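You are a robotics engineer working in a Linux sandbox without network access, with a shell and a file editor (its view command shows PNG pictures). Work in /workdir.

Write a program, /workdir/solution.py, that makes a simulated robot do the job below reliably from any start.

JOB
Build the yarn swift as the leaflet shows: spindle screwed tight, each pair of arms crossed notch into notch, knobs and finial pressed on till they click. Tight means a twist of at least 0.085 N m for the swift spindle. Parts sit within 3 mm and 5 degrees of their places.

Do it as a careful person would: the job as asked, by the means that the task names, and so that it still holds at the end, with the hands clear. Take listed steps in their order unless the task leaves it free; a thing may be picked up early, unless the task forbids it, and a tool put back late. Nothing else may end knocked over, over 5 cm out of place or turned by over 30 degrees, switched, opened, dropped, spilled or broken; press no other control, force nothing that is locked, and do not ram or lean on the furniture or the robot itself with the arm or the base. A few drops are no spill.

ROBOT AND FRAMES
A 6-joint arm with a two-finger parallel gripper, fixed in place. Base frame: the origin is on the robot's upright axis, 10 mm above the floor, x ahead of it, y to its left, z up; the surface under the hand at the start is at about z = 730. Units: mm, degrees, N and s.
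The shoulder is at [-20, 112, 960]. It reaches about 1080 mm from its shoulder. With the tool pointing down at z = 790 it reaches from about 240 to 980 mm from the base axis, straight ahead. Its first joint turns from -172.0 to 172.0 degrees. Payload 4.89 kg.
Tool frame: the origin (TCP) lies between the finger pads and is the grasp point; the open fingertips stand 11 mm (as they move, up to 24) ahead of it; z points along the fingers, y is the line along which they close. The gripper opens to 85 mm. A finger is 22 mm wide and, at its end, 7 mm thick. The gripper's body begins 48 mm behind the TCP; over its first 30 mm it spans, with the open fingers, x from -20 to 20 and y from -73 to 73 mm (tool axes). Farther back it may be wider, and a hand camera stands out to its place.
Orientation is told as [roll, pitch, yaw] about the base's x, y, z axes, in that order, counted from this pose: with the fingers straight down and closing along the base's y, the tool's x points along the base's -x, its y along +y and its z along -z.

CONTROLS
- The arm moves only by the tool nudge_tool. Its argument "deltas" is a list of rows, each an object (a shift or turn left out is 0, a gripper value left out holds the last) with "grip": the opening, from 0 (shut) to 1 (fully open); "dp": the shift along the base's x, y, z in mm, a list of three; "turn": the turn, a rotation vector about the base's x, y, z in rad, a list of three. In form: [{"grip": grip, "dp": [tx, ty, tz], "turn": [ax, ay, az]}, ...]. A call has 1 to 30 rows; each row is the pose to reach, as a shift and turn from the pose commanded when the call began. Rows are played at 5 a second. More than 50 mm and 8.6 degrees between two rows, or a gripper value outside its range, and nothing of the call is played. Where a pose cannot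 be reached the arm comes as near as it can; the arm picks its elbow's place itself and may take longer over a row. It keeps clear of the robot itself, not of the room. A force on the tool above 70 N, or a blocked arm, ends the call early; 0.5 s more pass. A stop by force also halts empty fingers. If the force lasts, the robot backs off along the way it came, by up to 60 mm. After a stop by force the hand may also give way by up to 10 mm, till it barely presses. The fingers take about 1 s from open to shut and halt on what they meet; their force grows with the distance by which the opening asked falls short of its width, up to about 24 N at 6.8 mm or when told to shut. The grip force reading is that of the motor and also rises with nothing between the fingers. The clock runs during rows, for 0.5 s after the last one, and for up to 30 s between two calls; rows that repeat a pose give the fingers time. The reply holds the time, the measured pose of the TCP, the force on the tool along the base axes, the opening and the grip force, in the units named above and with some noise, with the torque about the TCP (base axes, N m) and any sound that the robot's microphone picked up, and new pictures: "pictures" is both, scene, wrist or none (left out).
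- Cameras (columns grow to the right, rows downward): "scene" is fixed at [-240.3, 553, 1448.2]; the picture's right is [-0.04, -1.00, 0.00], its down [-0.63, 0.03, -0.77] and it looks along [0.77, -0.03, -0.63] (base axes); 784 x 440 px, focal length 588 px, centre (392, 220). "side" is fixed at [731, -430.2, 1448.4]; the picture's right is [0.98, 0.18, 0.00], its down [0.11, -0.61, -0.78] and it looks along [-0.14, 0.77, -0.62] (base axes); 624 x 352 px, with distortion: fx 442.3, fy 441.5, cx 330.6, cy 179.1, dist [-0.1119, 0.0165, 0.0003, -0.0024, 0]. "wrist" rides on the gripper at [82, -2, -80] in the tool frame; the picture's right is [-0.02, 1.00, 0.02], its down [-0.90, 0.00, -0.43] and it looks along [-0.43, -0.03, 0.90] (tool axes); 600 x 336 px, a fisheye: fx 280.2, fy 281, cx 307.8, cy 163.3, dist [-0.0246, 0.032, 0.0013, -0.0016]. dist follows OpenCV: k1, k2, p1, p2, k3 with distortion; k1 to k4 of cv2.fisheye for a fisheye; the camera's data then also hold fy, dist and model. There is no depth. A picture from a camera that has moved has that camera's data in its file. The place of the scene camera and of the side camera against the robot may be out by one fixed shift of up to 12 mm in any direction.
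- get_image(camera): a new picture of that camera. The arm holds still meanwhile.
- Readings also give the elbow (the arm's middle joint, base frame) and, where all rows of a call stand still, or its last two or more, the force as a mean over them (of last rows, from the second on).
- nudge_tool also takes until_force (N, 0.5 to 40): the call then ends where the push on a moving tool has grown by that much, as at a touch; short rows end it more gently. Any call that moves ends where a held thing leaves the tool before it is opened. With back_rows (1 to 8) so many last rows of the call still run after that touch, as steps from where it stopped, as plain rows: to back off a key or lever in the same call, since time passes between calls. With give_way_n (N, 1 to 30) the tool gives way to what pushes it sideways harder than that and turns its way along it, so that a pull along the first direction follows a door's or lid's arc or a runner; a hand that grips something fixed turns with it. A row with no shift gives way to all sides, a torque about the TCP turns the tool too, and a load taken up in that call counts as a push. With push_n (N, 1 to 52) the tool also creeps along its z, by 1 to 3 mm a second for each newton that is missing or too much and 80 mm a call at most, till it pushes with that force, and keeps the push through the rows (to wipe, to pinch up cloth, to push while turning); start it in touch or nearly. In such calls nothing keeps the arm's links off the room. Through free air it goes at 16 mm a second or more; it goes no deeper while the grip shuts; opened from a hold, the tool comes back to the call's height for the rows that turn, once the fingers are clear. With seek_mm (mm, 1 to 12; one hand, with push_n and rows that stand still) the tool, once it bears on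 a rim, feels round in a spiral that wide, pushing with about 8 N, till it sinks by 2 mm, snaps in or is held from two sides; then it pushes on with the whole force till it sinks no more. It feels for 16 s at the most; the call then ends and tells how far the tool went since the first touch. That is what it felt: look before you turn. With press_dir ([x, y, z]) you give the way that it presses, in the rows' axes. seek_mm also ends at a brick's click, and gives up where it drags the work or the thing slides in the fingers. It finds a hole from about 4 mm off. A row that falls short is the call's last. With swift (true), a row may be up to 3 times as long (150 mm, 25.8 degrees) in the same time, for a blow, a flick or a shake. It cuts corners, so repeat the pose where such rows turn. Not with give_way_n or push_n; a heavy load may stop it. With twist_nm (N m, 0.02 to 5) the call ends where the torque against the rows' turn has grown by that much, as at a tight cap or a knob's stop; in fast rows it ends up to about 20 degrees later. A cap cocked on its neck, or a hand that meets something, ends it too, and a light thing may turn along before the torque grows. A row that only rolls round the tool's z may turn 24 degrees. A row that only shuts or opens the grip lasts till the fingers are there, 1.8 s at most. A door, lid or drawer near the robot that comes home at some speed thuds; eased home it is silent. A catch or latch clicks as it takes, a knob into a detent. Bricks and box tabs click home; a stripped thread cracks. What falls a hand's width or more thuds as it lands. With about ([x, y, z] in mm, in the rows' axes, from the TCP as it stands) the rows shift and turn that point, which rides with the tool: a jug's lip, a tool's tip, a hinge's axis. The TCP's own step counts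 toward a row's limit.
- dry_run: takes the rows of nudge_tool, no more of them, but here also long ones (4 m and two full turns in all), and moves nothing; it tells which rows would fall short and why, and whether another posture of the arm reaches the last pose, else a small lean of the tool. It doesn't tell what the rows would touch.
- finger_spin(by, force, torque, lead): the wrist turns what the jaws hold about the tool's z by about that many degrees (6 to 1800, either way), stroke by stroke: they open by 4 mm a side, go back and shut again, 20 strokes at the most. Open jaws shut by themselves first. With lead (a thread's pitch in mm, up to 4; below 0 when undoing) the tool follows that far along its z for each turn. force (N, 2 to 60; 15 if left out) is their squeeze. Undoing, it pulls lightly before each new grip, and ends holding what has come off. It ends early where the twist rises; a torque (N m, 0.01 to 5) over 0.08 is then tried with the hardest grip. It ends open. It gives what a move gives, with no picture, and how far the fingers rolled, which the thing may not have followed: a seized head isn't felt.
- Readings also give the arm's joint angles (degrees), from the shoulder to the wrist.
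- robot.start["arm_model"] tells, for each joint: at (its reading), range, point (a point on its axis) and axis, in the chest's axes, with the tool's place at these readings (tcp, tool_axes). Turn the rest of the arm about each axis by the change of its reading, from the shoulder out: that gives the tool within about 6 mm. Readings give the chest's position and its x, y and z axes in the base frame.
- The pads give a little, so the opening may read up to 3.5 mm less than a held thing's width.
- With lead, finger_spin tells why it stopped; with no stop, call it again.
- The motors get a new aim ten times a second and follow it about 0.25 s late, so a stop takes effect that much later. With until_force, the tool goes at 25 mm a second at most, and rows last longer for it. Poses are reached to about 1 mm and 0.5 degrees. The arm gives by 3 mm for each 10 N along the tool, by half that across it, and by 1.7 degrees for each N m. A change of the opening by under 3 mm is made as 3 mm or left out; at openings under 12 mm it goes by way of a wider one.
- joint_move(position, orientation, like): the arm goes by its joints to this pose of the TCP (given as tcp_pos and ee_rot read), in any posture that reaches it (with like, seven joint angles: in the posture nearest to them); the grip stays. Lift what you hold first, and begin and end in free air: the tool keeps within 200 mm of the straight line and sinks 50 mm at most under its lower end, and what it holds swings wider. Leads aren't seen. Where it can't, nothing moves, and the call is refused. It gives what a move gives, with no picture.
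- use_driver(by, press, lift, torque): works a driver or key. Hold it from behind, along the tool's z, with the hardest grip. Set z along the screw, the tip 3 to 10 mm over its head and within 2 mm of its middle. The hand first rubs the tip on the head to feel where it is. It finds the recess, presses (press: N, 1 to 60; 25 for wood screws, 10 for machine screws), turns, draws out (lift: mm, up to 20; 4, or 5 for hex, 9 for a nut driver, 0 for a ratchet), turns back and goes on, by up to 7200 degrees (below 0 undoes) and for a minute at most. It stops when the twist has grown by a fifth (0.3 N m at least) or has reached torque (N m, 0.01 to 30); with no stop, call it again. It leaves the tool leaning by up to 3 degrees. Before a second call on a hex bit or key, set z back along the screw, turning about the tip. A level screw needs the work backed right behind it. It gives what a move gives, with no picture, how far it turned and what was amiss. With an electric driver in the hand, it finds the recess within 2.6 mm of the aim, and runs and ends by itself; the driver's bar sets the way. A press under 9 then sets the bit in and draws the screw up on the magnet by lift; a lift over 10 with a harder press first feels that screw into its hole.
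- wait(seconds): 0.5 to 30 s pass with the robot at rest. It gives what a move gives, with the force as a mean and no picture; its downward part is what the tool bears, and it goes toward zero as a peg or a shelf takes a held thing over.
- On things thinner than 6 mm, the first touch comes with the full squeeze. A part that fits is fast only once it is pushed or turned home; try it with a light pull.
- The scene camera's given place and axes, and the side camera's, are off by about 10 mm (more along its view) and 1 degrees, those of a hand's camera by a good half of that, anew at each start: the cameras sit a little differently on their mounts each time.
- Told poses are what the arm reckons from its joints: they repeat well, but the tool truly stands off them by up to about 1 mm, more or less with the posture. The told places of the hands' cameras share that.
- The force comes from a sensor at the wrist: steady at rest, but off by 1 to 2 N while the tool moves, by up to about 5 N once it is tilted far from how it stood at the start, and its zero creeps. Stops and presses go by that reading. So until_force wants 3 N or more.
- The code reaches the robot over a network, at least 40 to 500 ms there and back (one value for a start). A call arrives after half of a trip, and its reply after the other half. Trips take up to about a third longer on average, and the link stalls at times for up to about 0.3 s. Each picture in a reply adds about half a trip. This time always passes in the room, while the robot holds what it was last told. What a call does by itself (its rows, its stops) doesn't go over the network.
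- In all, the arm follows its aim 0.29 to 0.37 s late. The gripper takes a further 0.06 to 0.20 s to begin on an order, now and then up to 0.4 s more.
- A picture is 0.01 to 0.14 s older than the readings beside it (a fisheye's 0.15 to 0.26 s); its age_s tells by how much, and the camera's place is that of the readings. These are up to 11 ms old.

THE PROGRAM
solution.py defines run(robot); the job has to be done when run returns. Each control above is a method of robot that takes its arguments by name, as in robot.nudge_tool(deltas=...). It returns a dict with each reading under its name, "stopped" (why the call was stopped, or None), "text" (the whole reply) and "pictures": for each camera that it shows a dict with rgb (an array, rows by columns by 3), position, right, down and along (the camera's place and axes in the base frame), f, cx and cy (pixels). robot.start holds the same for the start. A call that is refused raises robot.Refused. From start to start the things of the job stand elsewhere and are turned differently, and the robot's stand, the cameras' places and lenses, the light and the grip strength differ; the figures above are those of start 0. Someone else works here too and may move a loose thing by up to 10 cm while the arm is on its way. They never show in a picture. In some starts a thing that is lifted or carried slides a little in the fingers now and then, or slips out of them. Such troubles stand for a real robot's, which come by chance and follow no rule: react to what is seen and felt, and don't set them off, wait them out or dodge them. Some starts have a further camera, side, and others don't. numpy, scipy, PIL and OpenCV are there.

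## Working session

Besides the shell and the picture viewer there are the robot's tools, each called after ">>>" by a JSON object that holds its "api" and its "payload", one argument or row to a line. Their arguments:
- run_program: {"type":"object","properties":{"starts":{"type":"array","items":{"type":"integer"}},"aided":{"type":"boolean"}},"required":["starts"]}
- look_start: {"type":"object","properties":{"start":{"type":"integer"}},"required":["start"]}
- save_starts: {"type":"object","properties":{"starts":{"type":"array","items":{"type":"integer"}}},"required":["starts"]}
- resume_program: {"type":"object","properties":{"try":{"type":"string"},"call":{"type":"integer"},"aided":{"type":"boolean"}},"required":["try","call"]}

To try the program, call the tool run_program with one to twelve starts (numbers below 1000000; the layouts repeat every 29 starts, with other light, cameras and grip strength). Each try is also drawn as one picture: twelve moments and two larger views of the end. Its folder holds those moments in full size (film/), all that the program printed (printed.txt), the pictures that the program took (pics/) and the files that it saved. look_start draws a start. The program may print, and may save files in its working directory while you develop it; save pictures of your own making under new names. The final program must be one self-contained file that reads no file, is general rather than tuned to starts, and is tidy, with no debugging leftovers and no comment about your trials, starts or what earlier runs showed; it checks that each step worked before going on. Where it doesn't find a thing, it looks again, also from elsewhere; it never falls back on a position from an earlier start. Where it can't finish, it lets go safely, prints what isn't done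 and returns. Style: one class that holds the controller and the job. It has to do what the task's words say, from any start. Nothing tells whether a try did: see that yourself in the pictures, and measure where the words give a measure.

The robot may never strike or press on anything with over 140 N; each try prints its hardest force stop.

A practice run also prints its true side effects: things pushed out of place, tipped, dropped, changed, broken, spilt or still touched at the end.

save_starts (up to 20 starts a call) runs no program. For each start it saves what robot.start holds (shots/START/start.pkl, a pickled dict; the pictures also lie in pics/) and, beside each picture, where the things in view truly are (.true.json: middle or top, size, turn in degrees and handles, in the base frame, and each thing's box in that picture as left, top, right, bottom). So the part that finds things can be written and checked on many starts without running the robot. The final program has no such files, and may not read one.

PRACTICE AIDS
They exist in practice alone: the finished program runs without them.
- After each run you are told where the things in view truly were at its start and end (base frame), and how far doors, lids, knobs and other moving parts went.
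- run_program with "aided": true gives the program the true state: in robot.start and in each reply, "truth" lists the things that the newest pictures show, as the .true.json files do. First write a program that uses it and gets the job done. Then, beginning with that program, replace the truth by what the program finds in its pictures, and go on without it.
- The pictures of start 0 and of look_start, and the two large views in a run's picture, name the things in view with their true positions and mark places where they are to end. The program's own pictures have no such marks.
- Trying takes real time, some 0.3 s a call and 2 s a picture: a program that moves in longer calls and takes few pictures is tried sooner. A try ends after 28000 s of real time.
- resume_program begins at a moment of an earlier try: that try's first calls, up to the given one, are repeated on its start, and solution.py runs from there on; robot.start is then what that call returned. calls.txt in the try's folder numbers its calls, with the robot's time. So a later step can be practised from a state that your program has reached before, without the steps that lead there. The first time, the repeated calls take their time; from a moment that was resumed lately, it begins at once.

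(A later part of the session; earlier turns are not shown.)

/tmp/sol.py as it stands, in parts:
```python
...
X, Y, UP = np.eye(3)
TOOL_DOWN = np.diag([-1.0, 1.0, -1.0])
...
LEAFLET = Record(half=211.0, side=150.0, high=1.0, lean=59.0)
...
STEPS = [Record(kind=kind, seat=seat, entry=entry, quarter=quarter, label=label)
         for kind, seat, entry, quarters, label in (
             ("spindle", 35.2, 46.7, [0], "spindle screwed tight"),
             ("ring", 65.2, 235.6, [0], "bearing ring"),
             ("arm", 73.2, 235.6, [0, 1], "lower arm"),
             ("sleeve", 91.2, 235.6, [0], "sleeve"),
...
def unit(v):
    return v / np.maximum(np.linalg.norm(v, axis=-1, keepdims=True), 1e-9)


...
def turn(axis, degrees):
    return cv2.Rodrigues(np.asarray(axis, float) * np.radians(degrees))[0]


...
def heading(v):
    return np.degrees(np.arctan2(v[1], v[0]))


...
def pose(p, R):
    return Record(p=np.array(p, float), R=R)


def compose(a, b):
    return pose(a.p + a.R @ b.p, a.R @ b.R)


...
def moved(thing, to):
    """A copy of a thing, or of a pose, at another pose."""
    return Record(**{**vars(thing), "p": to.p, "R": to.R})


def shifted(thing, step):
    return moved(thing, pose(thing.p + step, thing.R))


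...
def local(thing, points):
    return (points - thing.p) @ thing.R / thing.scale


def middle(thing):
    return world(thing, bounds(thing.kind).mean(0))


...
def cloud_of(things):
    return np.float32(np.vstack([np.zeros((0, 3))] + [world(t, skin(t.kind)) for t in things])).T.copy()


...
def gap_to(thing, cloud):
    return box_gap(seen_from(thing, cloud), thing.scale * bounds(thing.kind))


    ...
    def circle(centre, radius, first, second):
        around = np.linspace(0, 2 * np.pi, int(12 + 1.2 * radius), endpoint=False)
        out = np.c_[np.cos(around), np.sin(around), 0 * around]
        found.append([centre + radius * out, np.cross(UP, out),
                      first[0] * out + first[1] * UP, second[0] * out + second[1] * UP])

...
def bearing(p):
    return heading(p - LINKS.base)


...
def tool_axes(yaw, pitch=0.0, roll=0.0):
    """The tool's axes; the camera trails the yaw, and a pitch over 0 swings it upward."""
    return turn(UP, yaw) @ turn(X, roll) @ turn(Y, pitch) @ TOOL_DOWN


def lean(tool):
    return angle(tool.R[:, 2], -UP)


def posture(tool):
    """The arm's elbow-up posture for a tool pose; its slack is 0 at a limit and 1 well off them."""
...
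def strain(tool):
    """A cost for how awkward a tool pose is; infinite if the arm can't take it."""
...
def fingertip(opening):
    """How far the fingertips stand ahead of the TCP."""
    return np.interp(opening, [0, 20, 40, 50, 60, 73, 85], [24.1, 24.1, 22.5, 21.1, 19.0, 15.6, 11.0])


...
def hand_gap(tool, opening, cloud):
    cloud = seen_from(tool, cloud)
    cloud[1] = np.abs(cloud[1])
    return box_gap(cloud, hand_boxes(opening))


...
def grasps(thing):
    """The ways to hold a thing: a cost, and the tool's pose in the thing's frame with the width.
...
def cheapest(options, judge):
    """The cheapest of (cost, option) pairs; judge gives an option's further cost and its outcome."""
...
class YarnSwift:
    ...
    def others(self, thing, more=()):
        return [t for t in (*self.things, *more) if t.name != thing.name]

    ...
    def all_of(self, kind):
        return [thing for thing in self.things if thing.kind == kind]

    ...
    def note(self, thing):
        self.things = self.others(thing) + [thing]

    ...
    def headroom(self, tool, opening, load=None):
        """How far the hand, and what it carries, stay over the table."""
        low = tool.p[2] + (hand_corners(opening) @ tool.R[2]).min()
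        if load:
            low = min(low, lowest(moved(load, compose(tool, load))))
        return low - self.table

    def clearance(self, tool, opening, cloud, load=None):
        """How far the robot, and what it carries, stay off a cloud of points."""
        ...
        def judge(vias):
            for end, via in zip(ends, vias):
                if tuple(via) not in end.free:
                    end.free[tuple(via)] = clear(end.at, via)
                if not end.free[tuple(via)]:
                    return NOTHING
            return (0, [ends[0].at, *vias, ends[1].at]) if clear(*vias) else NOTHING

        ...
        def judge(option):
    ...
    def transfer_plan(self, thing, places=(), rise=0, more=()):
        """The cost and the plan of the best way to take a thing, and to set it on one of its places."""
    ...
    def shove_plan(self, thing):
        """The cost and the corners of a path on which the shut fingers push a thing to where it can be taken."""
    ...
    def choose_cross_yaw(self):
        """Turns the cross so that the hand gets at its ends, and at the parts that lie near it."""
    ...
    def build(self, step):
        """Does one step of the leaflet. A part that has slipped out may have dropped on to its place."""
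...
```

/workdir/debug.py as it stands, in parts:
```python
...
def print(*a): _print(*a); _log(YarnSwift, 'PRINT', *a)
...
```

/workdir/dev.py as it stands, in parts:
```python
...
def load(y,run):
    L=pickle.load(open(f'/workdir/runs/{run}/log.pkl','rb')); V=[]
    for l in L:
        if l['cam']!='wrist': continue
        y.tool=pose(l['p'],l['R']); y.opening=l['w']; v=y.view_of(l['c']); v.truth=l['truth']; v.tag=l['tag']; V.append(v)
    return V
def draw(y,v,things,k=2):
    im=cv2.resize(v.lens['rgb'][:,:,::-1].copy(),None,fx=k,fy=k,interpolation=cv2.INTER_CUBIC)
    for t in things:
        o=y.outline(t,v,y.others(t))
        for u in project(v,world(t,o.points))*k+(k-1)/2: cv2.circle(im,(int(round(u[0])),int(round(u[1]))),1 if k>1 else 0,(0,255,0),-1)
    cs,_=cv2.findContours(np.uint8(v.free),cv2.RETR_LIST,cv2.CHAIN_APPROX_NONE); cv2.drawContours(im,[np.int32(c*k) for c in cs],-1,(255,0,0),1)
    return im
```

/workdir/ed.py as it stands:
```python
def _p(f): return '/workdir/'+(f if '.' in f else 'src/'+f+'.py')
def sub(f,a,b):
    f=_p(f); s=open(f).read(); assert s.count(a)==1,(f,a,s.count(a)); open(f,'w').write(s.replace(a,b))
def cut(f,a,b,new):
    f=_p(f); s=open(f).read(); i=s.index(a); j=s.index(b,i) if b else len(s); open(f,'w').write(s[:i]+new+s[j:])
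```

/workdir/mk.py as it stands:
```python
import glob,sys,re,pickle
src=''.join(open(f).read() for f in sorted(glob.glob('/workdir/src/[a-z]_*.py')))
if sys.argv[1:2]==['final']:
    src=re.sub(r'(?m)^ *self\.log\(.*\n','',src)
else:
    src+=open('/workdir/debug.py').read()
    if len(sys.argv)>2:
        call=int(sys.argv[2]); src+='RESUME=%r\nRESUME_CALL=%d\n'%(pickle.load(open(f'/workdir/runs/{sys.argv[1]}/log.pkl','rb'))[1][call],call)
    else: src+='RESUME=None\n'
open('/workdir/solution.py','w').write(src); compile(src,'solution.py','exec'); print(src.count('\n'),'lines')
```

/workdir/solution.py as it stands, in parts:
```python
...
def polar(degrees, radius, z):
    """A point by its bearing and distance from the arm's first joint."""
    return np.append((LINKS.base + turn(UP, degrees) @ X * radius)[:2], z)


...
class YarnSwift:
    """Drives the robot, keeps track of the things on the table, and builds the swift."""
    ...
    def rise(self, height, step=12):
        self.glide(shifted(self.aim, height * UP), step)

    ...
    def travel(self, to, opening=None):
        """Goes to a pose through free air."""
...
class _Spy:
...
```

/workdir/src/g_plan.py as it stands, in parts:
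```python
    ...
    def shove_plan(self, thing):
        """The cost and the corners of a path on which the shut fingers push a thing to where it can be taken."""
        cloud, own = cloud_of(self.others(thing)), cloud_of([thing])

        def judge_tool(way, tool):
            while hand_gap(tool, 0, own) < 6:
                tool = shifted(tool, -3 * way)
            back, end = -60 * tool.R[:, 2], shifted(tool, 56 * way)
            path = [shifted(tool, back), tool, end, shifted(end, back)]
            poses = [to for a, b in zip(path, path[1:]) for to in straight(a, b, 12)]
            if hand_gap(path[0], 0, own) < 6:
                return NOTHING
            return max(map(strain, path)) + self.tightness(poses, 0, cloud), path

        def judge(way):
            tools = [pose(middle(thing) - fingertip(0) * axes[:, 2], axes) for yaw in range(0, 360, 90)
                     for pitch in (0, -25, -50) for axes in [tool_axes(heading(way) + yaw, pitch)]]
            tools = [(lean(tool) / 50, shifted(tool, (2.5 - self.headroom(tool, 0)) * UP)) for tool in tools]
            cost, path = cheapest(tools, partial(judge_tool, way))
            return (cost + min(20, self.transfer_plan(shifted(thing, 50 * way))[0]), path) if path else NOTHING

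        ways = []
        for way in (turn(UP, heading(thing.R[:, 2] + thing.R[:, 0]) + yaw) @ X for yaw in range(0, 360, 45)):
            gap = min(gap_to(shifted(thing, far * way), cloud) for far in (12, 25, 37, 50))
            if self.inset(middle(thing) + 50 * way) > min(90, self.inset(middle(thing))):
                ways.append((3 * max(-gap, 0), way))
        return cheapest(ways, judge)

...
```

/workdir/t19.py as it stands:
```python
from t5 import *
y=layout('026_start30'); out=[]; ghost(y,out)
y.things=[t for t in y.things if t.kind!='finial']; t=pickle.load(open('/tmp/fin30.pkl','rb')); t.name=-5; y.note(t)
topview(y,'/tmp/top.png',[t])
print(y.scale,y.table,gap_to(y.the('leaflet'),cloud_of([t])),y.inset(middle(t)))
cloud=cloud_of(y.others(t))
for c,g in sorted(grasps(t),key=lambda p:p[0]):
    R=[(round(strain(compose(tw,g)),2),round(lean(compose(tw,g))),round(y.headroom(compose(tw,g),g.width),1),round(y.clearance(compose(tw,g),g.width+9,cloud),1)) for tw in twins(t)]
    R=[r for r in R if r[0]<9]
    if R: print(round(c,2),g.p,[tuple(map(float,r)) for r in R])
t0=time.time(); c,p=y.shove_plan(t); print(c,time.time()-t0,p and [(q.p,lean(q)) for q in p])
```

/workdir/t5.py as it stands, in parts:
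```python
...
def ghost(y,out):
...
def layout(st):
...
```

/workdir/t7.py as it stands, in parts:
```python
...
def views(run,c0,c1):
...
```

View /tmp/top.png

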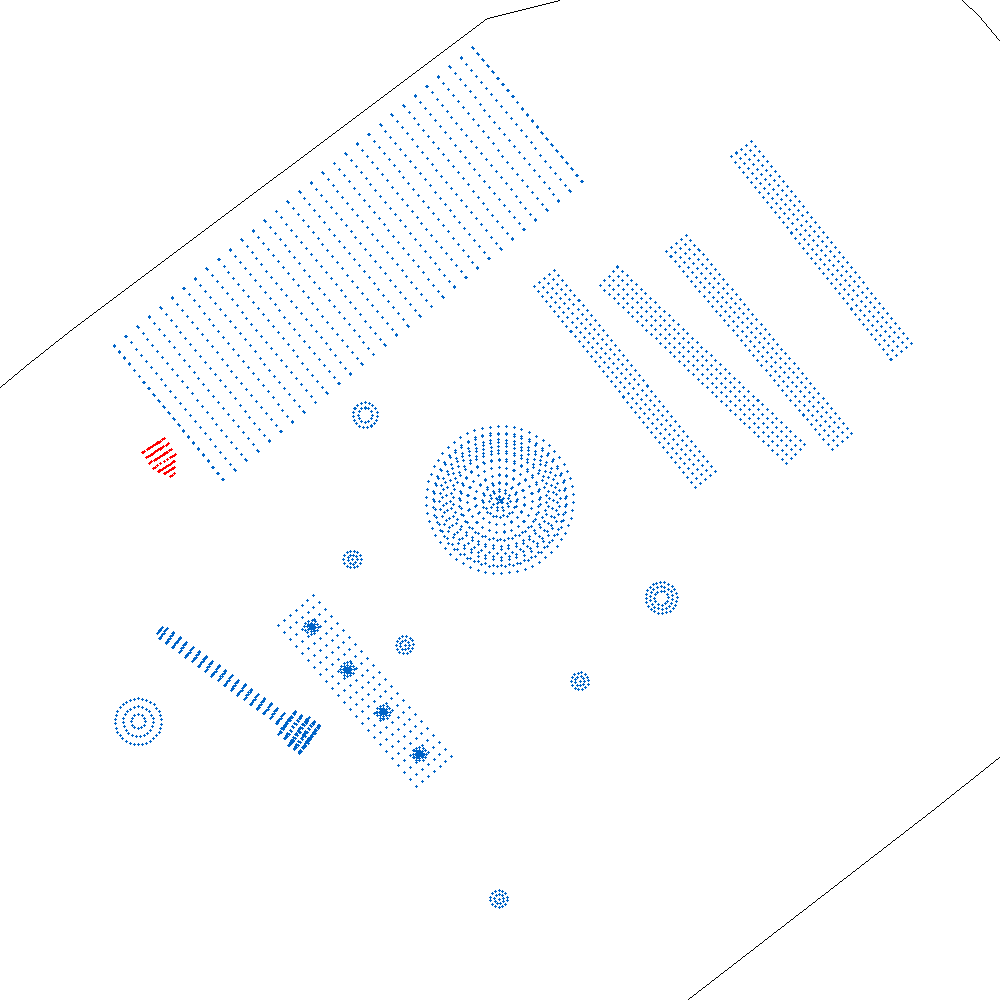

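```bash
cd /workdir && export OMP_NUM_THREADS=1 OPENBLAS_NUM_THREADS=1 && sed -i "s/y.the('leaflet')/y.all_of('leaflet')[0]/" t19.py && cat >> t19.py <<'E'
V=views('026_start30',53,55)+views('026_start30',657,659)
L=y.all_of('leaflet')[0]; print(L.scale,local(L,middle(t))*L.scale,L.scale*LEAFLET.half)
cv2.imwrite('/tmp/a.png',np.vstack([np.hstack([draw(y,v,[L,t],1) for v in V[k:k+2]]) for k in (0,2)]))
E
python3 t19.py
```

```text
0.9241610080569994 742.9049711733629 30.0 159.03003586396298
0.0 [-11.22   0.    27.24] [(1.89, 60.0, -12.8, -34.6), (2.03, 56.0, -6.3, -35.5), (2.22, 53.0, -3.0, -57.0), (2.34, 60.0, -12.8, -60.6)]
0.0 [11.22  0.   27.24] [(0.95, 52.0, -17.5, -49.0), (0.97, 53.0, -21.4, -41.2), (1.1, 56.0, -23.8, -51.3), (1.46, 60.0, -24.6, -60.6), (1.31, 60.0, -24.6, -34.6), (1.12, 56.0, -23.8, -35.5), (1.0, 53.0, -21.4, -57.0)]
0.0 [-12.64   0.    26.18] [(1.72, 61.0, -20.0, -41.8), (1.78, 54.0, -8.7, -15.5), (1.86, 49.0, -6.3, -22.3), (1.99, 45.0, -3.0, -50.4), (2.33, 54.0, -8.7, -59.3)]
0.0 [12.64  0.   26.18] [(0.68, 44.0, 0.9, -42.8), (0.71, 45.0, -3.4, -51.3), (0.84, 49.0, -7.0, -59.9), (1.66, 54.0, -9.7, -59.3), (1.37, 61.0, -20.0, -41.8), (1.08, 54.0, -9.7, -15.5), (0.87, 49.0, -7.0, -22.3), (0.74, 45.0, -3.4, -50.4)]
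0.0 [-13.58   0.    24.64] [(1.75, 57.0, -16.4, -25.0), (1.74, 49.0, -8.7, -12.8), (1.75, 42.0, -6.3, -11.1), (1.8, 38.0, -3.0, -37.1)]
0.0 [13.58  0.   24.64] [(0.46, 36.0, 1.0, -36.5), (0.5, 38.0, -3.0, -39.1), (1.14, 42.0, -6.3, -43.6), (1.2, 57.0, -16.4, -25.0), (0.88, 49.0, -8.7, -12.8), (0.66, 42.0, -6.3, -11.1), (0.52, 38.0, -3.0, -37.1)]
0.0 [-13.87   0.    19.61] [(2.32, 62.0, -23.3, -21.4), (2.09, 50.0, -10.2, -16.2), (1.86, 40.0, -8.7, -14.2)]
0.0 [13.87  0.   19.61] [(1.99, 62.0, -23.3, -21.4), (1.2, 50.0, -10.2, -16.2), (0.89, 40.0, -8.7, -14.2), (0.9, 30.0, -6.3, -12.2)]
0.18 [-14.22   0.    27.24] [(1.89, 60.0, -10.3, -32.9), (2.04, 56.0, -3.6, -34.7), (2.22, 53.0, -0.1, -57.4), (2.34, 60.0, -10.3, -60.7)]
0.18 [14.22  0.   27.24] [(0.95, 52.0, -14.5, -48.8), (0.97, 53.0, -18.5, -41.3), (1.09, 56.0, -21.1, -51.2), (1.47, 60.0, -22.2, -60.7), (1.31, 60.0, -22.2, -32.9), (1.12, 56.0, -21.1, -34.7), (1.0, 53.0, -18.5, -57.4)]
0.18 [-15.64   0.    26.18] [(1.72, 61.0, -18.0, -40.2), (1.78, 54.0, -6.3, -13.0), (1.86, 49.0, -3.6, -21.5), (1.99, 45.0, -0.1, -51.1), (2.33, 54.0, -6.3, -61.4)]
0.18 [15.64  0.   26.18] [(0.68, 44.0, 3.9, -43.0), (0.71, 45.0, -0.5, -51.2), (0.84, 49.0, -4.3, -61.2), (1.67, 54.0, -7.3, -61.4), (1.37, 61.0, -18.0, -40.2), (1.08, 54.0, -7.3, -13.0), (0.87, 49.0, -4.3, -21.5), (0.74, 45.0, -0.5, -51.1)]
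0.18 [-16.58   0.    24.64] [(1.75, 57.0, -14.4, -22.9), (1.74, 49.0, -6.3, -13.7), (1.75, 42.0, -3.6, -8.9), (1.81, 38.0, -0.1, -34.6)]
0.18 [16.58  0.   24.64] [(0.46, 36.0, 4.0, -33.6), (0.5, 38.0, -0.1, -36.2), (1.15, 42.0, -3.6, -41.5), (1.2, 57.0, -14.4, -22.9), (0.88, 49.0, -6.3, -13.7), (0.66, 42.0, -3.6, -8.9), (0.52, 38.0, -0.1, -34.6)]
0.18 [-16.87   0.    19.61] [(2.33, 62.0, -21.8, -19.4), (2.09, 50.0, -8.2, -17.2), (1.86, 40.0, -6.3, -11.4)]
0.18 [16.87  0.   19.61] [(1.99, 62.0, -21.8, -19.4), (1.17, 50.0, -8.2, -17.2), (0.87, 40.0, -6.3, -11.4), (0.89, 30.0, -3.6, -11.9)]
0.73 [-17.22   0.    27.24] [(1.89, 60.0, -7.9, -31.2), (2.04, 56.0, -0.8, -33.7), (2.22, 53.0, 2.9, -55.7), (2.35, 60.0, -7.9, -58.5)]
0.73 [17.22  0.   27.24] [(0.95, 52.0, -11.5, -48.8), (0.97, 53.0, -15.5, -41.0), (1.09, 56.0, -18.3, -52.2), (1.48, 60.0, -19.7, -58.5), (1.31, 60.0, -19.7, -31.2), (1.12, 56.0, -18.3, -33.7), (1.0, 53.0, -15.5, -55.7)]
0.73 [-18.64   0.    26.18] [(1.73, 61.0, -16.0, -38.5), (1.79, 54.0, -3.9, -11.1), (1.86, 49.0, -0.8, -20.4), (1.99, 45.0, 2.9, -50.6), (2.34, 54.0, -3.9, -61.0)]
0.73 [18.64  0.   26.18] [(0.68, 44.0, 6.9, -42.8), (0.71, 45.0, 2.4, -51.8), (0.84, 49.0, -1.5, -58.4), (1.69, 54.0, -4.9, -61.0), (1.37, 61.0, -16.0, -38.5), (1.08, 54.0, -4.9, -11.1), (0.87, 49.0, -1.5, -20.4), (0.74, 45.0, 2.4, -50.6)]
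0.73 [-19.58   0.    24.64] [(1.76, 57.0, -12.4, -20.8), (1.74, 49.0, -3.9, -13.9), (1.75, 42.0, -0.8, -9.9), (1.81, 38.0, 2.9, -31.9)]
0.73 [19.58  0.   24.64] [(0.46, 36.0, 7.0, -30.6), (0.5, 38.0, 2.9, -33.2), (1.16, 42.0, -0.8, -39.3), (1.2, 57.0, -12.4, -20.8), (0.88, 49.0, -3.9, -13.9), (0.66, 42.0, -0.8, -9.9), (0.52, 38.0, 2.9, -31.9)]
0.73 [-19.87   0.    19.61] [(2.34, 62.0, -20.3, -19.8), (2.1, 50.0, -6.2, -16.7), (1.87, 40.0, -3.9, -10.3)]
0.73 [19.87  0.   19.61] [(2.0, 62.0, -20.3, -19.8), (1.15, 50.0, -6.2, -16.7), (0.85, 40.0, -3.9, -10.3), (0.87, 30.0, -0.8, -14.6)]
1.31 [-19.22   0.    27.24] [(1.89, 60.0, -6.3, -30.0), (2.04, 56.0, 1.0, -33.0), (2.23, 53.0, 4.8, -56.8), (2.35, 60.0, -6.3, -59.4)]
1.31 [19.22  0.   27.24] [(0.95, 52.0, -9.5, -49.0), (0.97, 53.0, -13.6, -40.8), (1.09, 56.0, -16.5, -52.4), (1.49, 60.0, -18.1, -59.4), (1.31, 60.0, -18.1, -30.0), (1.12, 56.0, -16.5, -33.0), (1.0, 53.0, -13.6, -56.8)]
1.31 [-20.64   0.    26.18] [(1.73, 61.0, -14.6, -37.3), (1.79, 54.0, -2.3, -11.0), (1.87, 49.0, 1.0, -19.6), (1.99, 45.0, 4.8, -49.7), (2.34, 54.0, -2.3, -60.3)]
1.31 [20.64  0.   26.18] [(0.68, 44.0, 8.9, -42.4), (0.71, 45.0, 4.4, -51.8), (0.84, 49.0, 0.3, -59.5), (1.7, 54.0, -3.3, -60.3), (1.37, 61.0, -14.6, -37.3), (1.08, 54.0, -3.3, -11.0), (0.87, 49.0, 0.3, -19.6), (0.74, 45.0, 4.4, -49.7)]
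1.31 [-21.58   0.    24.64] [(1.76, 57.0, -11.1, -19.4), (1.75, 49.0, -2.3, -12.3), (1.75, 42.0, 1.0, -8.3), (1.81, 38.0, 4.8, -30.1)]
1.31 [21.58  0.   24.64] [(0.46, 36.0, 9.0, -28.6), (0.5, 38.0, 4.8, -31.2), (1.17, 42.0, 1.0, -37.7), (1.2, 57.0, -11.1, -19.4), (0.88, 49.0, -2.3, -12.3), (0.66, 42.0, 1.0, -8.3), (0.52, 38.0, 4.8, -30.1)]
1.31 [-21.87   0.    19.61] [(2.35, 62.0, -19.3, -19.5), (2.1, 50.0, -4.9, -15.6), (1.87, 40.0, -2.3, -11.2)]
1.31 [21.87  0.   19.61] [(2.0, 62.0, -19.3, -19.5), (1.13, 50.0, -4.9, -15.6), (0.84, 40.0, -2.3, -11.2), (0.87, 30.0, 1.0, -13.5), (1.18, 22.0, 4.8, -11.5)]
inf 0.11805200576782227 None
1.105 [-267.05 -130.69  -40.37] 233.155
```

View /tmp/a.png

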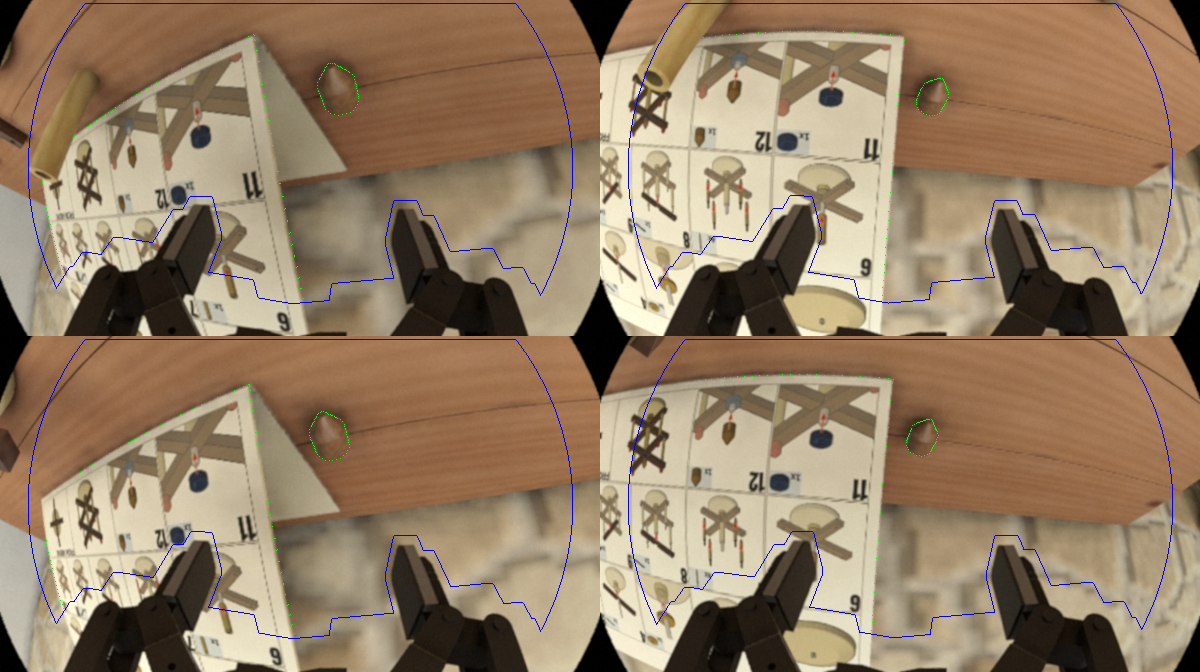

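```bash
cd /workdir && export OMP_NUM_THREADS=1 OPENBLAS_NUM_THREADS=1 && python3 - <<'E'
from ed import *
cut('g_plan','''        def judge(way):
            tools = [''','''            cost, path = cheapest(tools''','''        def judge(way):
            tools = [pose(middle(thing) - fingertip(0) * axes[:, 2], axes)
                     for tilt in tilts for yaw in range(0, 360, 90)
                     for axes in [tilt @ tool_axes(heading(way) + yaw)]]
            tools = [(strain(tool) + lean(tool) / 50, shifted(tool, (2.5 - self.headroom(tool, 0)) * UP))
                     for tool in tools if self.headroom(tool, 0) > -10]
''')
sub('g_plan','''        cloud, own = cloud_of(self.others(thing)), cloud_of([thing])
''','''        cloud, own = cloud_of(self.others(thing)), cloud_of([thing])
        tilts = [np.eye(3)] + [turn(turn(UP, bearing(thing.p) + toward) @ X, degrees)
                               for toward in range(0, 360, 30) for degrees in (18, 32, 46)]
''')
E
cat > t19.py <<'E'
from t5 import *
y=layout('026_start30'); out=[]; ghost(y,out)
y.things=[t for t in y.things if t.kind!='finial']; t=pickle.load(open('/tmp/fin30.pkl','rb')); t.name=-5; y.note(t)
y.cross_yaw=y.roomy_yaw=y.choose_cross_yaw()
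y.make_room=lambda:0
for s in STEPS[:11]:
    t0=time.time(); c,p=y.shove_plan(t); print(s.kind,y.transfer_plan(t)[0],c,round(time.time()-t0,1),p and (p[2].p-p[1].p,p[1].R[:,2],p[1].R[:,1]))
    y.build(s)
E
python3 t19.py
```

```text
spindle inf inf 0.6 None
ring inf inf 0.6 None
arm inf inf 0.6 None
arm inf inf 0.6 None
sleeve inf inf 0.6 None
stave inf inf 0.6 None
stave 4.457298719754208 inf 0.6 None
stave inf inf 0.6 None
stave inf inf 0.6 None
arm inf inf 0.6 None
arm inf inf 0.6 None
```

```bash
cd /workdir && export OMP_NUM_THREADS=1 OPENBLAS_NUM_THREADS=1 && cat > t19.py <<'E'
from t5 import *
y=layout('026_start30'); out=[]; ghost(y,out)
y.things=[t for t in y.things if t.kind!='finial']; t=pickle.load(open('/tmp/fin30.pkl','rb')); t.name=-5; y.note(t)
thing=t; self=y
cloud, own = cloud_of(self.others(thing)), cloud_of([thing])
for yw in range(0,360,45):
  way=turn(UP, heading(thing.R[:, 2] + thing.R[:, 0]) + yw) @ X
  print('way',heading(way),min(gap_to(shifted(thing, far * way), cloud) for far in (12, 25, 37, 50)),y.transfer_plan(shifted(t,50*way))[0]); R=[]
  for toward in range(0,360,30):
   for deg in (18,32,46):
    for yaw in range(0,360,90):
      axes=turn(turn(UP, bearing(thing.p) + toward) @ X, deg)@tool_axes(heading(way)+yaw)
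      tool=pose(middle(thing) - fingertip(0) * axes[:, 2], axes); h=y.headroom(tool,0)
      if h<-10: continue
      tool=shifted(tool,(2.5-h)*UP)
      while hand_gap(tool, 0, own) < 6: tool = shifted(tool, -3 * way)
      if strain(tool)<9:
        who=min(y.others(t),key=lambda o:y.clearance(tool,0,cloud_of([o])))
        R.append((round(float(y.clearance(tool,0,cloud))),round(hand_gap(tool,0,cloud)),who.kind,toward,deg,yaw,round(h),round(float(strain(tool)),1)))
  print(sorted(R)[::-1][:4])
E
python3 t19.py
```

```text
way -147.54049476608 25.73331642150879 0.7386610677652423
[(-16, -16, 'leaflet', 300, 46, 180, 4, 1.4), (-39, -16, 'stave', 270, 46, 180, -1, 0.7)]
way -102.54049476608 -8.965492248535156 inf
[(-14, -14, 'leaflet', 300, 46, 180, 1, 1.4), (-24, -1, 'stave', 270, 32, 180, 6, 1.3), (-24, -1, 'stave', 270, 32, 0, 6, 1.5), (-46, 30, 'stave', 240, 46, 90, 3, 1.6)]
way -57.54049476608001 13.787346839904785 inf
[(0, 4, 'stave', 300, 32, 0, 6, 0.7), (0, 0, 'leaflet', 300, 46, 0, 4, 0.9), (-1, -1, 'leaflet', 300, 32, 180, 6, 0.6), (-3, -3, 'leaflet', 300, 46, 180, 4, 0.9)]
way -12.540494766080002 27.82205581665039 inf
[(26, 29, 'stave', 270, 18, 0, 9, 0.7), (13, 13, 'leaflet', 300, 18, 0, 11, 1.1), (10, 10, 'leaflet', 300, 46, 0, 7, 0.8), (6, 16, 'stave', 300, 32, 0, 9, 0.5)]
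way 32.45950523392 30.0 inf
[(21, 21, 'leaflet', 240, 18, 270, 10, 0.5), (21, 21, 'leaflet', 240, 18, 90, 10, 0.5), (15, 15, 'leaflet', 240, 18, 0, 9, 0.3), (9, 9, 'leaflet', 270, 18, 0, 9, 0.1)]
way 77.45950523392 30.0 inf
[(5, 7, 'stave', 210, 32, 180, 9, 1.4), (5, 7, 'stave', 210, 32, 0, 9, 1.2), (5, 6, 'stave', 210, 32, 270, 7, 1.1), (5, 6, 'stave', 210, 32, 90, 7, 1.2)]
way 122.45950523392 30.0 inf
[(-7, -7, 'leaflet', 270, 32, 270, 6, 0.4), (-8, -8, 'leaflet', 270, 18, 270, 9, 1.0), (-10, -10, 'leaflet', 300, 46, 270, 4, 0.7), (-10, -10, 'leaflet', 300, 32, 270, 6, 0.4)]
way 167.45950523392 30.0 0.9160120401438164
[(-12, -12, 'leaflet', 300, 46, 180, 7, 0.8), (-12, -12, 'leaflet', 300, 46, 0, 7, 1.0), (-13, -10, 'stave', 270, 46, 270, 3, 0.8), (-14, -9, 'stave', 270, 46, 90, 3, 1.2)]
```

```bash
cd /workdir && export OMP_NUM_THREADS=1 OPENBLAS_NUM_THREADS=1 && cat > t19.py <<'E'
from t5 import *
y=layout('026_start30'); out=[]; ghost(y,out)
y.things=[t for t in y.things if t.kind!='finial']; t=pickle.load(open('/tmp/fin30.pkl','rb')); t.name=-5; y.note(t)
thing=t; self=y; rng=np.random.default_rng(0)
cloud, own = cloud_of(self.others(thing)), cloud_of([thing]); L=cloud_of(y.all_of('leaflet')); S=cloud_of(y.all_of('stave'))
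for hd in (-147,-170,167):
  way=turn(UP,hd)@X; R=[]
  for _ in range(6000):
      toward,deg,yaw=rng.integers(240,340),rng.integers(15,55),rng.integers(0,360)
      axes=turn(turn(UP, bearing(thing.p) + toward) @ X, deg)@tool_axes(heading(way)+yaw)
      tool=pose(middle(thing) - fingertip(0) * axes[:, 2], axes); h=y.headroom(tool,0)
      if h<-3: continue
      tool=shifted(tool,(2.5-h)*UP-20*way)
      while hand_gap(tool, 0, own) < 3: tool = shifted(tool, -2 * way)
      if strain(tool)<9: R.append((round(float(y.clearance(tool,0,L))),round(float(y.clearance(tool,0,S))),int(toward),int(deg),int(yaw),round(float(strain(tool)),1)))
  print(hd,sorted(R,key=lambda r:-min(r[:2]))[:4],'\n   ',sorted(R)[::-1][:4])
R=[]
for c,g in grasps(t):
    level = thing.R @ turn(UP, heading(thing.R[2]))
    for tw in [moved(thing, pose(thing.p, level @ turn(UP, spin))) for spin in range(0, 360, 6)]:
        tool=compose(tw,g)
        if strain(tool)<9 and y.headroom(tool,g.width+4)>0: R.append((round(float(y.clearance(tool,g.width+4,L))),round(float(y.clearance(tool,g.width+4,S))),round(c,1),round(lean(tool)),round(np.degrees(np.arcsin(tool.R[2,1]))),round(y.headroom(tool,g.width+4))))
print(sorted(R)[::-1][:12])
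E
python3 t19.py
```

```text
-147 [(-11, 30, 309, 47, 235, 1.8), (-12, 30, 306, 46, 237, 1.7), (-12, 4, 282, 50, 27, 2.1), (-12, 9, 284, 50, 25, 2.1)] 
    [(-6, -47, 246, 46, 183, 1.2), (-8, -46, 243, 49, 204, 1.6), (-9, -51, 251, 46, 189, 1.0), (-10, -47, 252, 45, 165, 1.2)]
-170 [(-8, -6, 277, 49, 169, 0.9), (-9, -5, 275, 32, 162, 1.0), (-9, -5, 276, 54, 355, 1.4), (-9, 1, 281, 35, 354, 0.9)] 
    [(-6, -18, 273, 48, 167, 0.9), (-6, -25, 271, 48, 351, 1.1), (-6, -27, 270, 47, 169, 0.8), (-6, -35, 267, 47, 345, 1.0)]
167 [(-8, -7, 272, 33, 230, 0.4), (-8, 5, 274, 30, 218, 0.6), (-8, 5, 275, 30, 221, 0.6), (-8, -8, 266, 30, 219, 0.6)] 
    [(-3, -37, 241, 38, 137, 0.8), (-3, -52, 245, 53, 314, 1.1), (-4, -11, 240, 30, 136, 1.4), (-4, -55, 241, 42, 315, 0.8)]
[(9, -59, 1.3, 49, -24, 0), (8, -38, 1.3, 42, -24, 0), (5, -35, 1.3, 40, -18, 2), (5, -37, 0.7, 40, -18, 1), (4, -57, 1.3, 47, -18, 2), (3, -57, 0.7, 47, -18, 0), (2, -31, 1.3, 38, -12, 5), (0, -33, 0.7, 38, -12, 3), (0, -52, 1.3, 45, -12, 4), (0, -52, 0.7, 45, -12, 2), (-2, -29, 1.3, 36, -6, 7), (-2, -31, 0.7, 36, -6, 5)]
```

```bash
cd /workdir && export OMP_NUM_THREADS=1 OPENBLAS_NUM_THREADS=1 && cat > t20.py <<'E'
from t6 import *
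import json
tool=pose([387.6,398.5,1076.7],TOOL_DOWN); a=posture(tool)
ims=[]
for cam in ('scene','side'):
    c=json.load(open(f'start0/pics/000_{cam}.json')); im=cv2.imread(f'start0/pics/000_{cam}.png'); k=1.6 if cam=='scene' else 2
    im=cv2.resize(im,None,fx=k,fy=k,interpolation=cv2.INTER_CUBIC)
    R=np.c_[c['right'],c['down'],c['along']]
    centre,knee,(wrist,elbow,_)=a.limbs[0][0],a.limbs[1][0],a.limbs[2]
    link=unit(centre-knee)
    for p in (centre,knee-18*link,a.limbs[1][1],(wrist+elbow)/2):
        q=(p-c['position'])@R; u=q[:2]/q[2]; d=c.get('dist',[0,0]); r2=u@u; u=u*(1+d[0]*r2+d[1]*r2*r2)
        cv2.circle(im,tuple(np.int32(k*(u*c['f']+[c['cx'],c['cy']])).tolist()),int(k*48*c['f']/q[2]),(0,255,0),1)
    ims.append(im[:700,:1240])
cv2.imwrite('/tmp/a.png',cv2.resize(np.vstack(ims),None,fx=.8,fy=.8))
E
python3 t20.py
```

```text
(no output)
```

View /tmp/a.png

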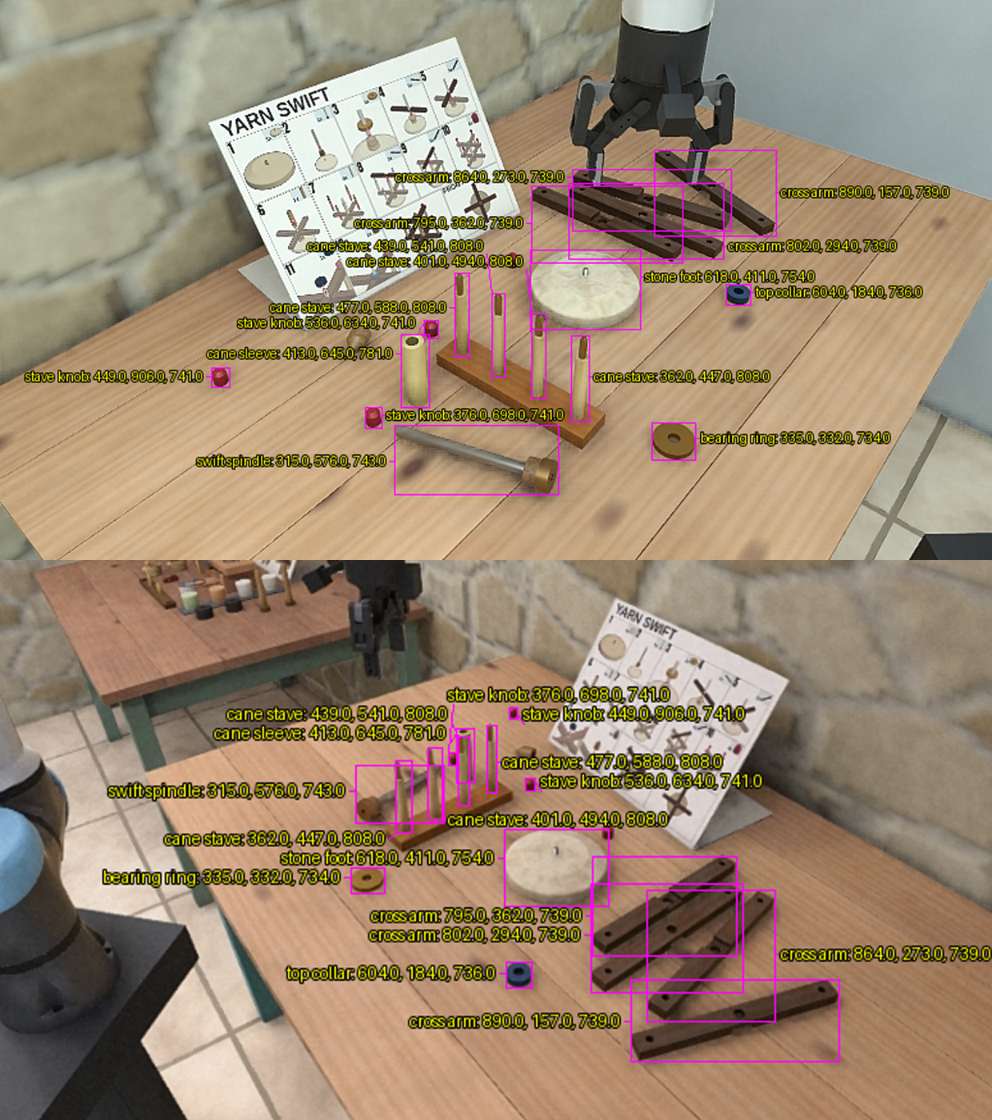

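```bash
cd /workdir && ls runs | tr '\n' ' '; for r in runs/00[1-8]*; do echo $r $(ls $r/pics | grep -c -E 'scene.png|side.png'); done; ls runs/005_start0/pics | head -20; head -c 600 runs/005_start0/calls.txt; python3 - <<'E'
import pickle,numpy as np,glob
for r in sorted(glob.glob('runs/00[1-8]*/log.pkl')):
    L=pickle.load(open(r,'rb'))
    print(r,[(i,l['cam'],np.round(l['p']).tolist(),round(l['R'][2,2],2)) for i,l in enumerate(L) if l['cam']!='wrist'][:8])
E
```

```text
003_start0 004_start0 005_start0 006_start0 007_start0 008_start0 009_start1 009_start10 009_start13 009_start14 009_start16 009_start18 009_start19 009_start2 009_start22 009_start3 009_start5 009_start6 010_start0 011_start0 012_start0 013_start0 014_start0 015_start0 016_start0 017_start0 018_start0 019_start0 020_start11 020_start14 020_start16 020_start2 020_start3 020_start5 021_start5 023_start5 024_start17 024_start21 025_start33 025_start35 025_start36 025_start38 025_start41 025_start44 025_start49 025_start52 025_start53 025_start54 025_start55 025_start57 026_start30 026_start42 026_start46 026_start65 026_start73 026_start82 026_start84 026_start86 027_start86 028_start86 runs/003_start0 3
runs/004_start0 8
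runs/005_start0 2
runs/006_start0 0
runs/007_start0 0
runs/008_start0 0
000_scene.json
000_scene.png
000_side.json
000_side.png
000_wrist.json
000_wrist.png
014_wrist.json
014_wrist.png
026_wrist.json
026_wrist.png
031_wrist.json
031_wrist.png
036_wrist.json
036_wrist.png
049_wrist.json
049_wrist.png
053_wrist.json
053_wrist.png
056_wrist.json
056_wrist.png
1 4.0 s nudge_tool
2 5.7 s nudge_tool
3 7.5 s nudge_tool
4 8.8 s nudge_tool
5 10.0 s nudge_tool
6 11.2 s nudge_tool
7 12.4 s nudge_tool
8 13.9 s nudge_tool
9 15.7 s nudge_tool
10 16.8 s wait
11 16.9 s get_image
12 18.7 s nudge_tool
13 23.1 s nudge_tool
14 25.0 s nudge_tool
15 26.2 s nudge_tool
16 27.4 s nudge_tool
17 28.6 s nudge_tool
18 29.7 s nudge_tool
19 30.9 s nudge_tool
20 32.0 s wait
21 32.1 s get_image
22 34.4 s nudge_tool
23 35.5 s wait
24 37.1 s nudge_tool
25 37.2 s get_image
26 38.4 s nudge_tool
27 40.0 s nudge_tool
28 42.2 s nudge_tool
29 42.3 s get_image
30 43.7 s nudge_tool
31 44Traceback (most recent call last):
  File "<stdin>", line 4, in <module>
KeyError: 'cam'
```

```bash
cd /workdir && python3 - <<'E'
import pickle,numpy as np,glob
for r in sorted(glob.glob('runs/00[1-4]*/log.pkl'))+['runs/009_start1/log.pkl']:
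    L=pickle.load(open(r,'rb'))
    print(r,list(L[0]))
    print([(i,l.get('cam'),np.round(l['p']).tolist(),round(l['R'][2,2],2)) for i,l in enumerate(L) if l.get('cam','wrist')!='wrist'][:8])
E
ls runs/003_start0/pics runs/004_start0/pics | grep -E 'side.png|scene.png'
```

```text
runs/003_start0/log.pkl ['c', 'p', 'R', 'truth']
[]
runs/004_start0/log.pkl ['c', 'p', 'R', 'truth', 'tag', 'cam', 'w', 'q']
[(0, 'scene', [68.0, 540.0, 1067.0], np.float64(-0.77)), (1, 'scene', [68.0, 540.0, 1067.0], np.float64(-0.77)), (2, 'scene', [68.0, 540.0, 1067.0], np.float64(-0.77)), (4, 'scene', [68.0, 540.0, 1067.0], np.float64(-0.77)), (6, 'scene', [68.0, 540.0, 1067.0], np.float64(-0.77)), (8, 'scene', [68.0, 540.0, 1067.0], np.float64(-0.77))]
runs/009_start1/log.pkl ['c', 'p', 'R', 'truth', 'tag', 'cam', 'w', 'q']
[]
000_scene.png
000_side.png
045_scene.png
000_scene.png
000_side.png
002_scene.png
004_scene.png
007_scene.png
011_scene.png
015_scene.png
019_scene.png
```

```bash
cd /workdir && export OMP_NUM_THREADS=1 OPENBLAS_NUM_THREADS=1 && python3 mk.py && cat >> solution.py <<'E'
def run(robot):
    y = YarnSwift(_Spy(robot)); out=[]
    for to in (pose(polar(y.facing-25,800,y.table+200),tool_axes(y.facing-25,-50)),pose(polar(y.facing+25,850,y.table+200),tool_axes(y.facing+25,-30))):
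        y.rise(60); y.travel(shifted(to,150*UP)); y.travel(to)
        for cam in ('scene','side'): out.append((y.tool,robot.get_image(camera=cam)['pictures'][cam]))
    pickle.dump(out,open('limbs.pkl','wb'))
E
```

```text
2146 lines
```

>>> {"api": "run_program", "payload": {
  "starts": [0],
  "aided": true
}}

```text
start 0: the program ran to its end; ended at 23 s after 11 calls; force stops 0; side effects: none; picture: runs/029_start0/film.png
truly, at the start (base frame, mm): stone foot middle [618.0, 411.0, 754.0], turned 1.0 degrees; bearing ring middle [335.0, 332.0, 734.0], turned 158.0 degrees; cross arm middle [795.0, 362.0, 739.0], turned 49.0 degrees; cross arm middle [802.0, 294.0, 739.0], turned 49.0 degrees; cross arm middle [864.0, 273.0, 739.0], turned 57.0 degrees; cross arm middle [890.0, 157.0, 739.0], turned 28.0 degrees; cane sleeve middle [413.0, 645.0, 781.0], turned 75.0 degrees; cane stave middle [362.0, 447.0, 808.0], turned -44.0 degrees; cane stave middle [401.0, 494.0, 808.0], turned -51.0 degrees; cane stave middle [439.0, 541.0, 808.0], turned 135.0 degrees; cane stave middle [477.0, 588.0, 808.0], turned -180.0 degrees; top collar middle [604.0, 184.0, 736.0], turned 148.0 degrees; swift spindle middle [315.0, 576.0, 743.0], turned 66.0 degrees; stave knob middle [376.0, 698.0, 741.0], turned -54.0 degrees; stave knob middle [449.0, 906.0, 741.0], turned -44.0 degrees; stave knob middle [536.0, 634.0, 741.0], turned 62.0 degrees
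truly, at the end (base frame, mm): stone foot middle [618.0, 411.0, 754.0], turned 1.0 degrees; bearing ring middle [335.0, 332.0, 734.0], turned 158.0 degrees; cross arm middle [795.0, 362.0, 739.0], turned 49.0 degrees; cross arm middle [802.0, 294.0, 739.0], turned 49.0 degrees; cross arm middle [864.0, 273.0, 739.0], turned 57.0 degrees; cross arm middle [890.0, 157.0, 739.0], turned 28.0 degrees; cane sleeve middle [413.0, 645.0, 781.0], turned 75.0 degrees; cane stave middle [362.0, 447.0, 808.0], turned -44.0 degrees; cane stave middle [401.0, 494.0, 808.0], turned -51.0 degrees; cane stave middle [439.0, 541.0, 808.0], turned 135.0 degrees; cane stave middle [477.0, 588.0, 808.0], turned -180.0 degrees; top collar middle [604.0, 184.0, 736.0], turned 148.0 degrees; swift spindle middle [315.0, 576.0, 743.0], turned 66.0 degrees; stave knob middle [376.0, 698.0, 741.0], turned -54.0 degrees; stave knob middle [449.0, 906.0, 741.0], turned -44.0 degrees; stave knob middle [536.0, 634.0, 741.0], turned 62.0 degrees
```

```bash
cd /workdir && export OMP_NUM_THREADS=1 OPENBLAS_NUM_THREADS=1 && python3 mk.py && cat > t20.py <<'E'
from t6 import *
ims=[]
for tool,c in pickle.load(open('runs/029_start0/limbs.pkl','rb')):
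    a=posture(tool); im=c['rgb'][:,:,::-1].copy(); k=700/im.shape[1]
    im=cv2.resize(im,None,fx=k,fy=k,interpolation=cv2.INTER_CUBIC)
    R=np.c_[c['right'],c['down'],c['along']]
    centre,knee,(wrist,elbow,_)=a.limbs[0][0],a.limbs[1][0],a.limbs[2]
    link=unit(centre-knee)
    for p in (centre,knee-18*link,a.limbs[1][1],(wrist+elbow)/2):
        q=(p-c['position'])@R; u=q[:2]/q[2]; d=c.get('dist') or [0,0]; r2=u@u; u=u*(1+d[0]*r2+d[1]*r2*r2)
        cv2.circle(im,tuple(np.int32(k*(u*c['f']+[c['cx'],c['cy']])).tolist()),int(k*48*c['f']/q[2]),(0,255,0),1)
    ims.append(im[:390])
cv2.imwrite('/tmp/a.png',np.vstack([np.hstack(ims[:2]),np.hstack(ims[2:])]))
E
python3 t20.py
```

```text
2146 linesTraceback (most recent call last):
  File "/workdir/t20.py", line 10, in <module>
    q=(p-c['position'])@R; u=q[:2]/q[2]; d=c.get('dist') or [0,0]; r2=u@u; u=u*(1+d[0]*r2+d[1]*r2*r2)
                                           ^^^^^^^^^^^^^^^^^^^^^^
ValueError: The truth value of an array with more than one element is ambiguous. Use a.any() or a.all()
```

View /tmp/a.png

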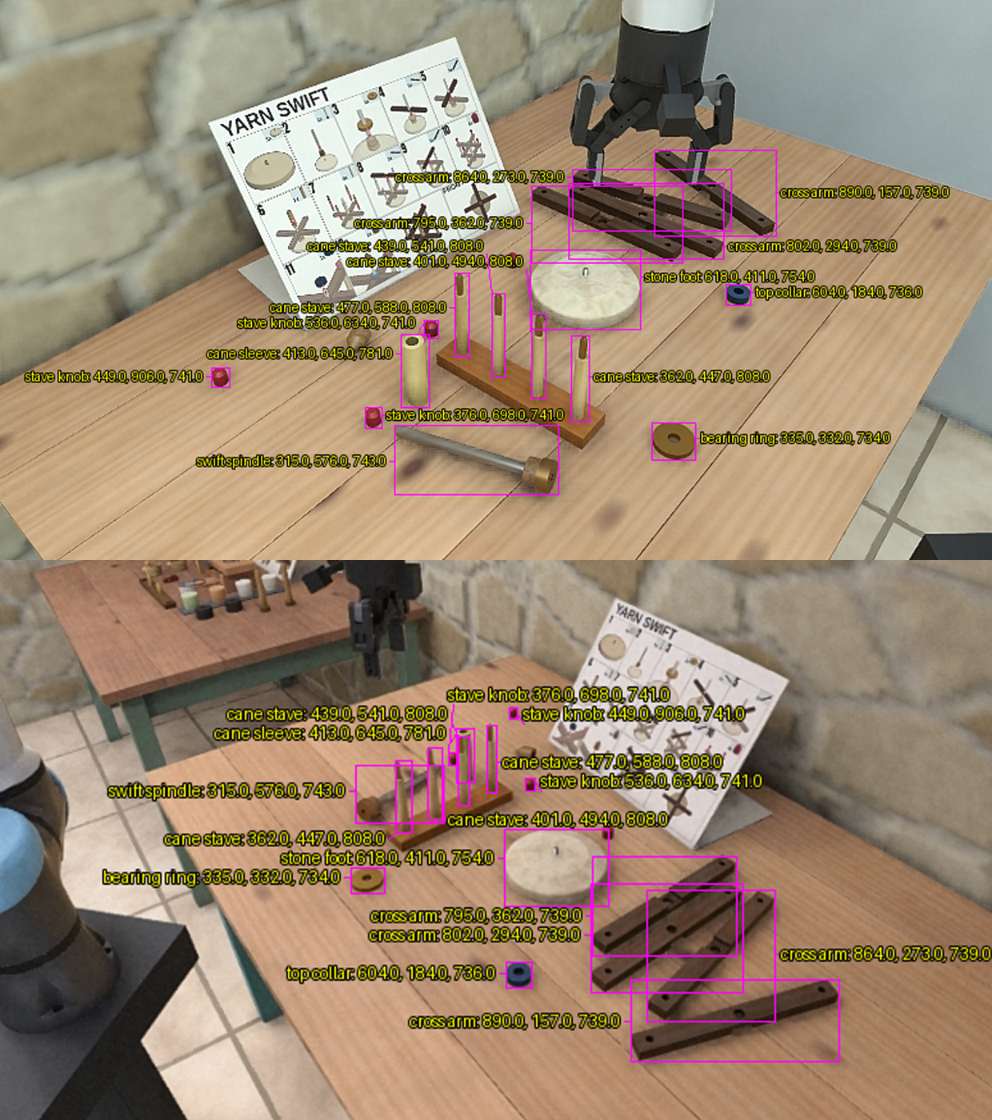

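```bash
cd /workdir && export OMP_NUM_THREADS=1 OPENBLAS_NUM_THREADS=1 && sed -i "s/c.get('dist') or \[0,0\]/c.get('dist',[0,0])/" t20.py && python3 t20.py && echo ok
```

```text
ok
```

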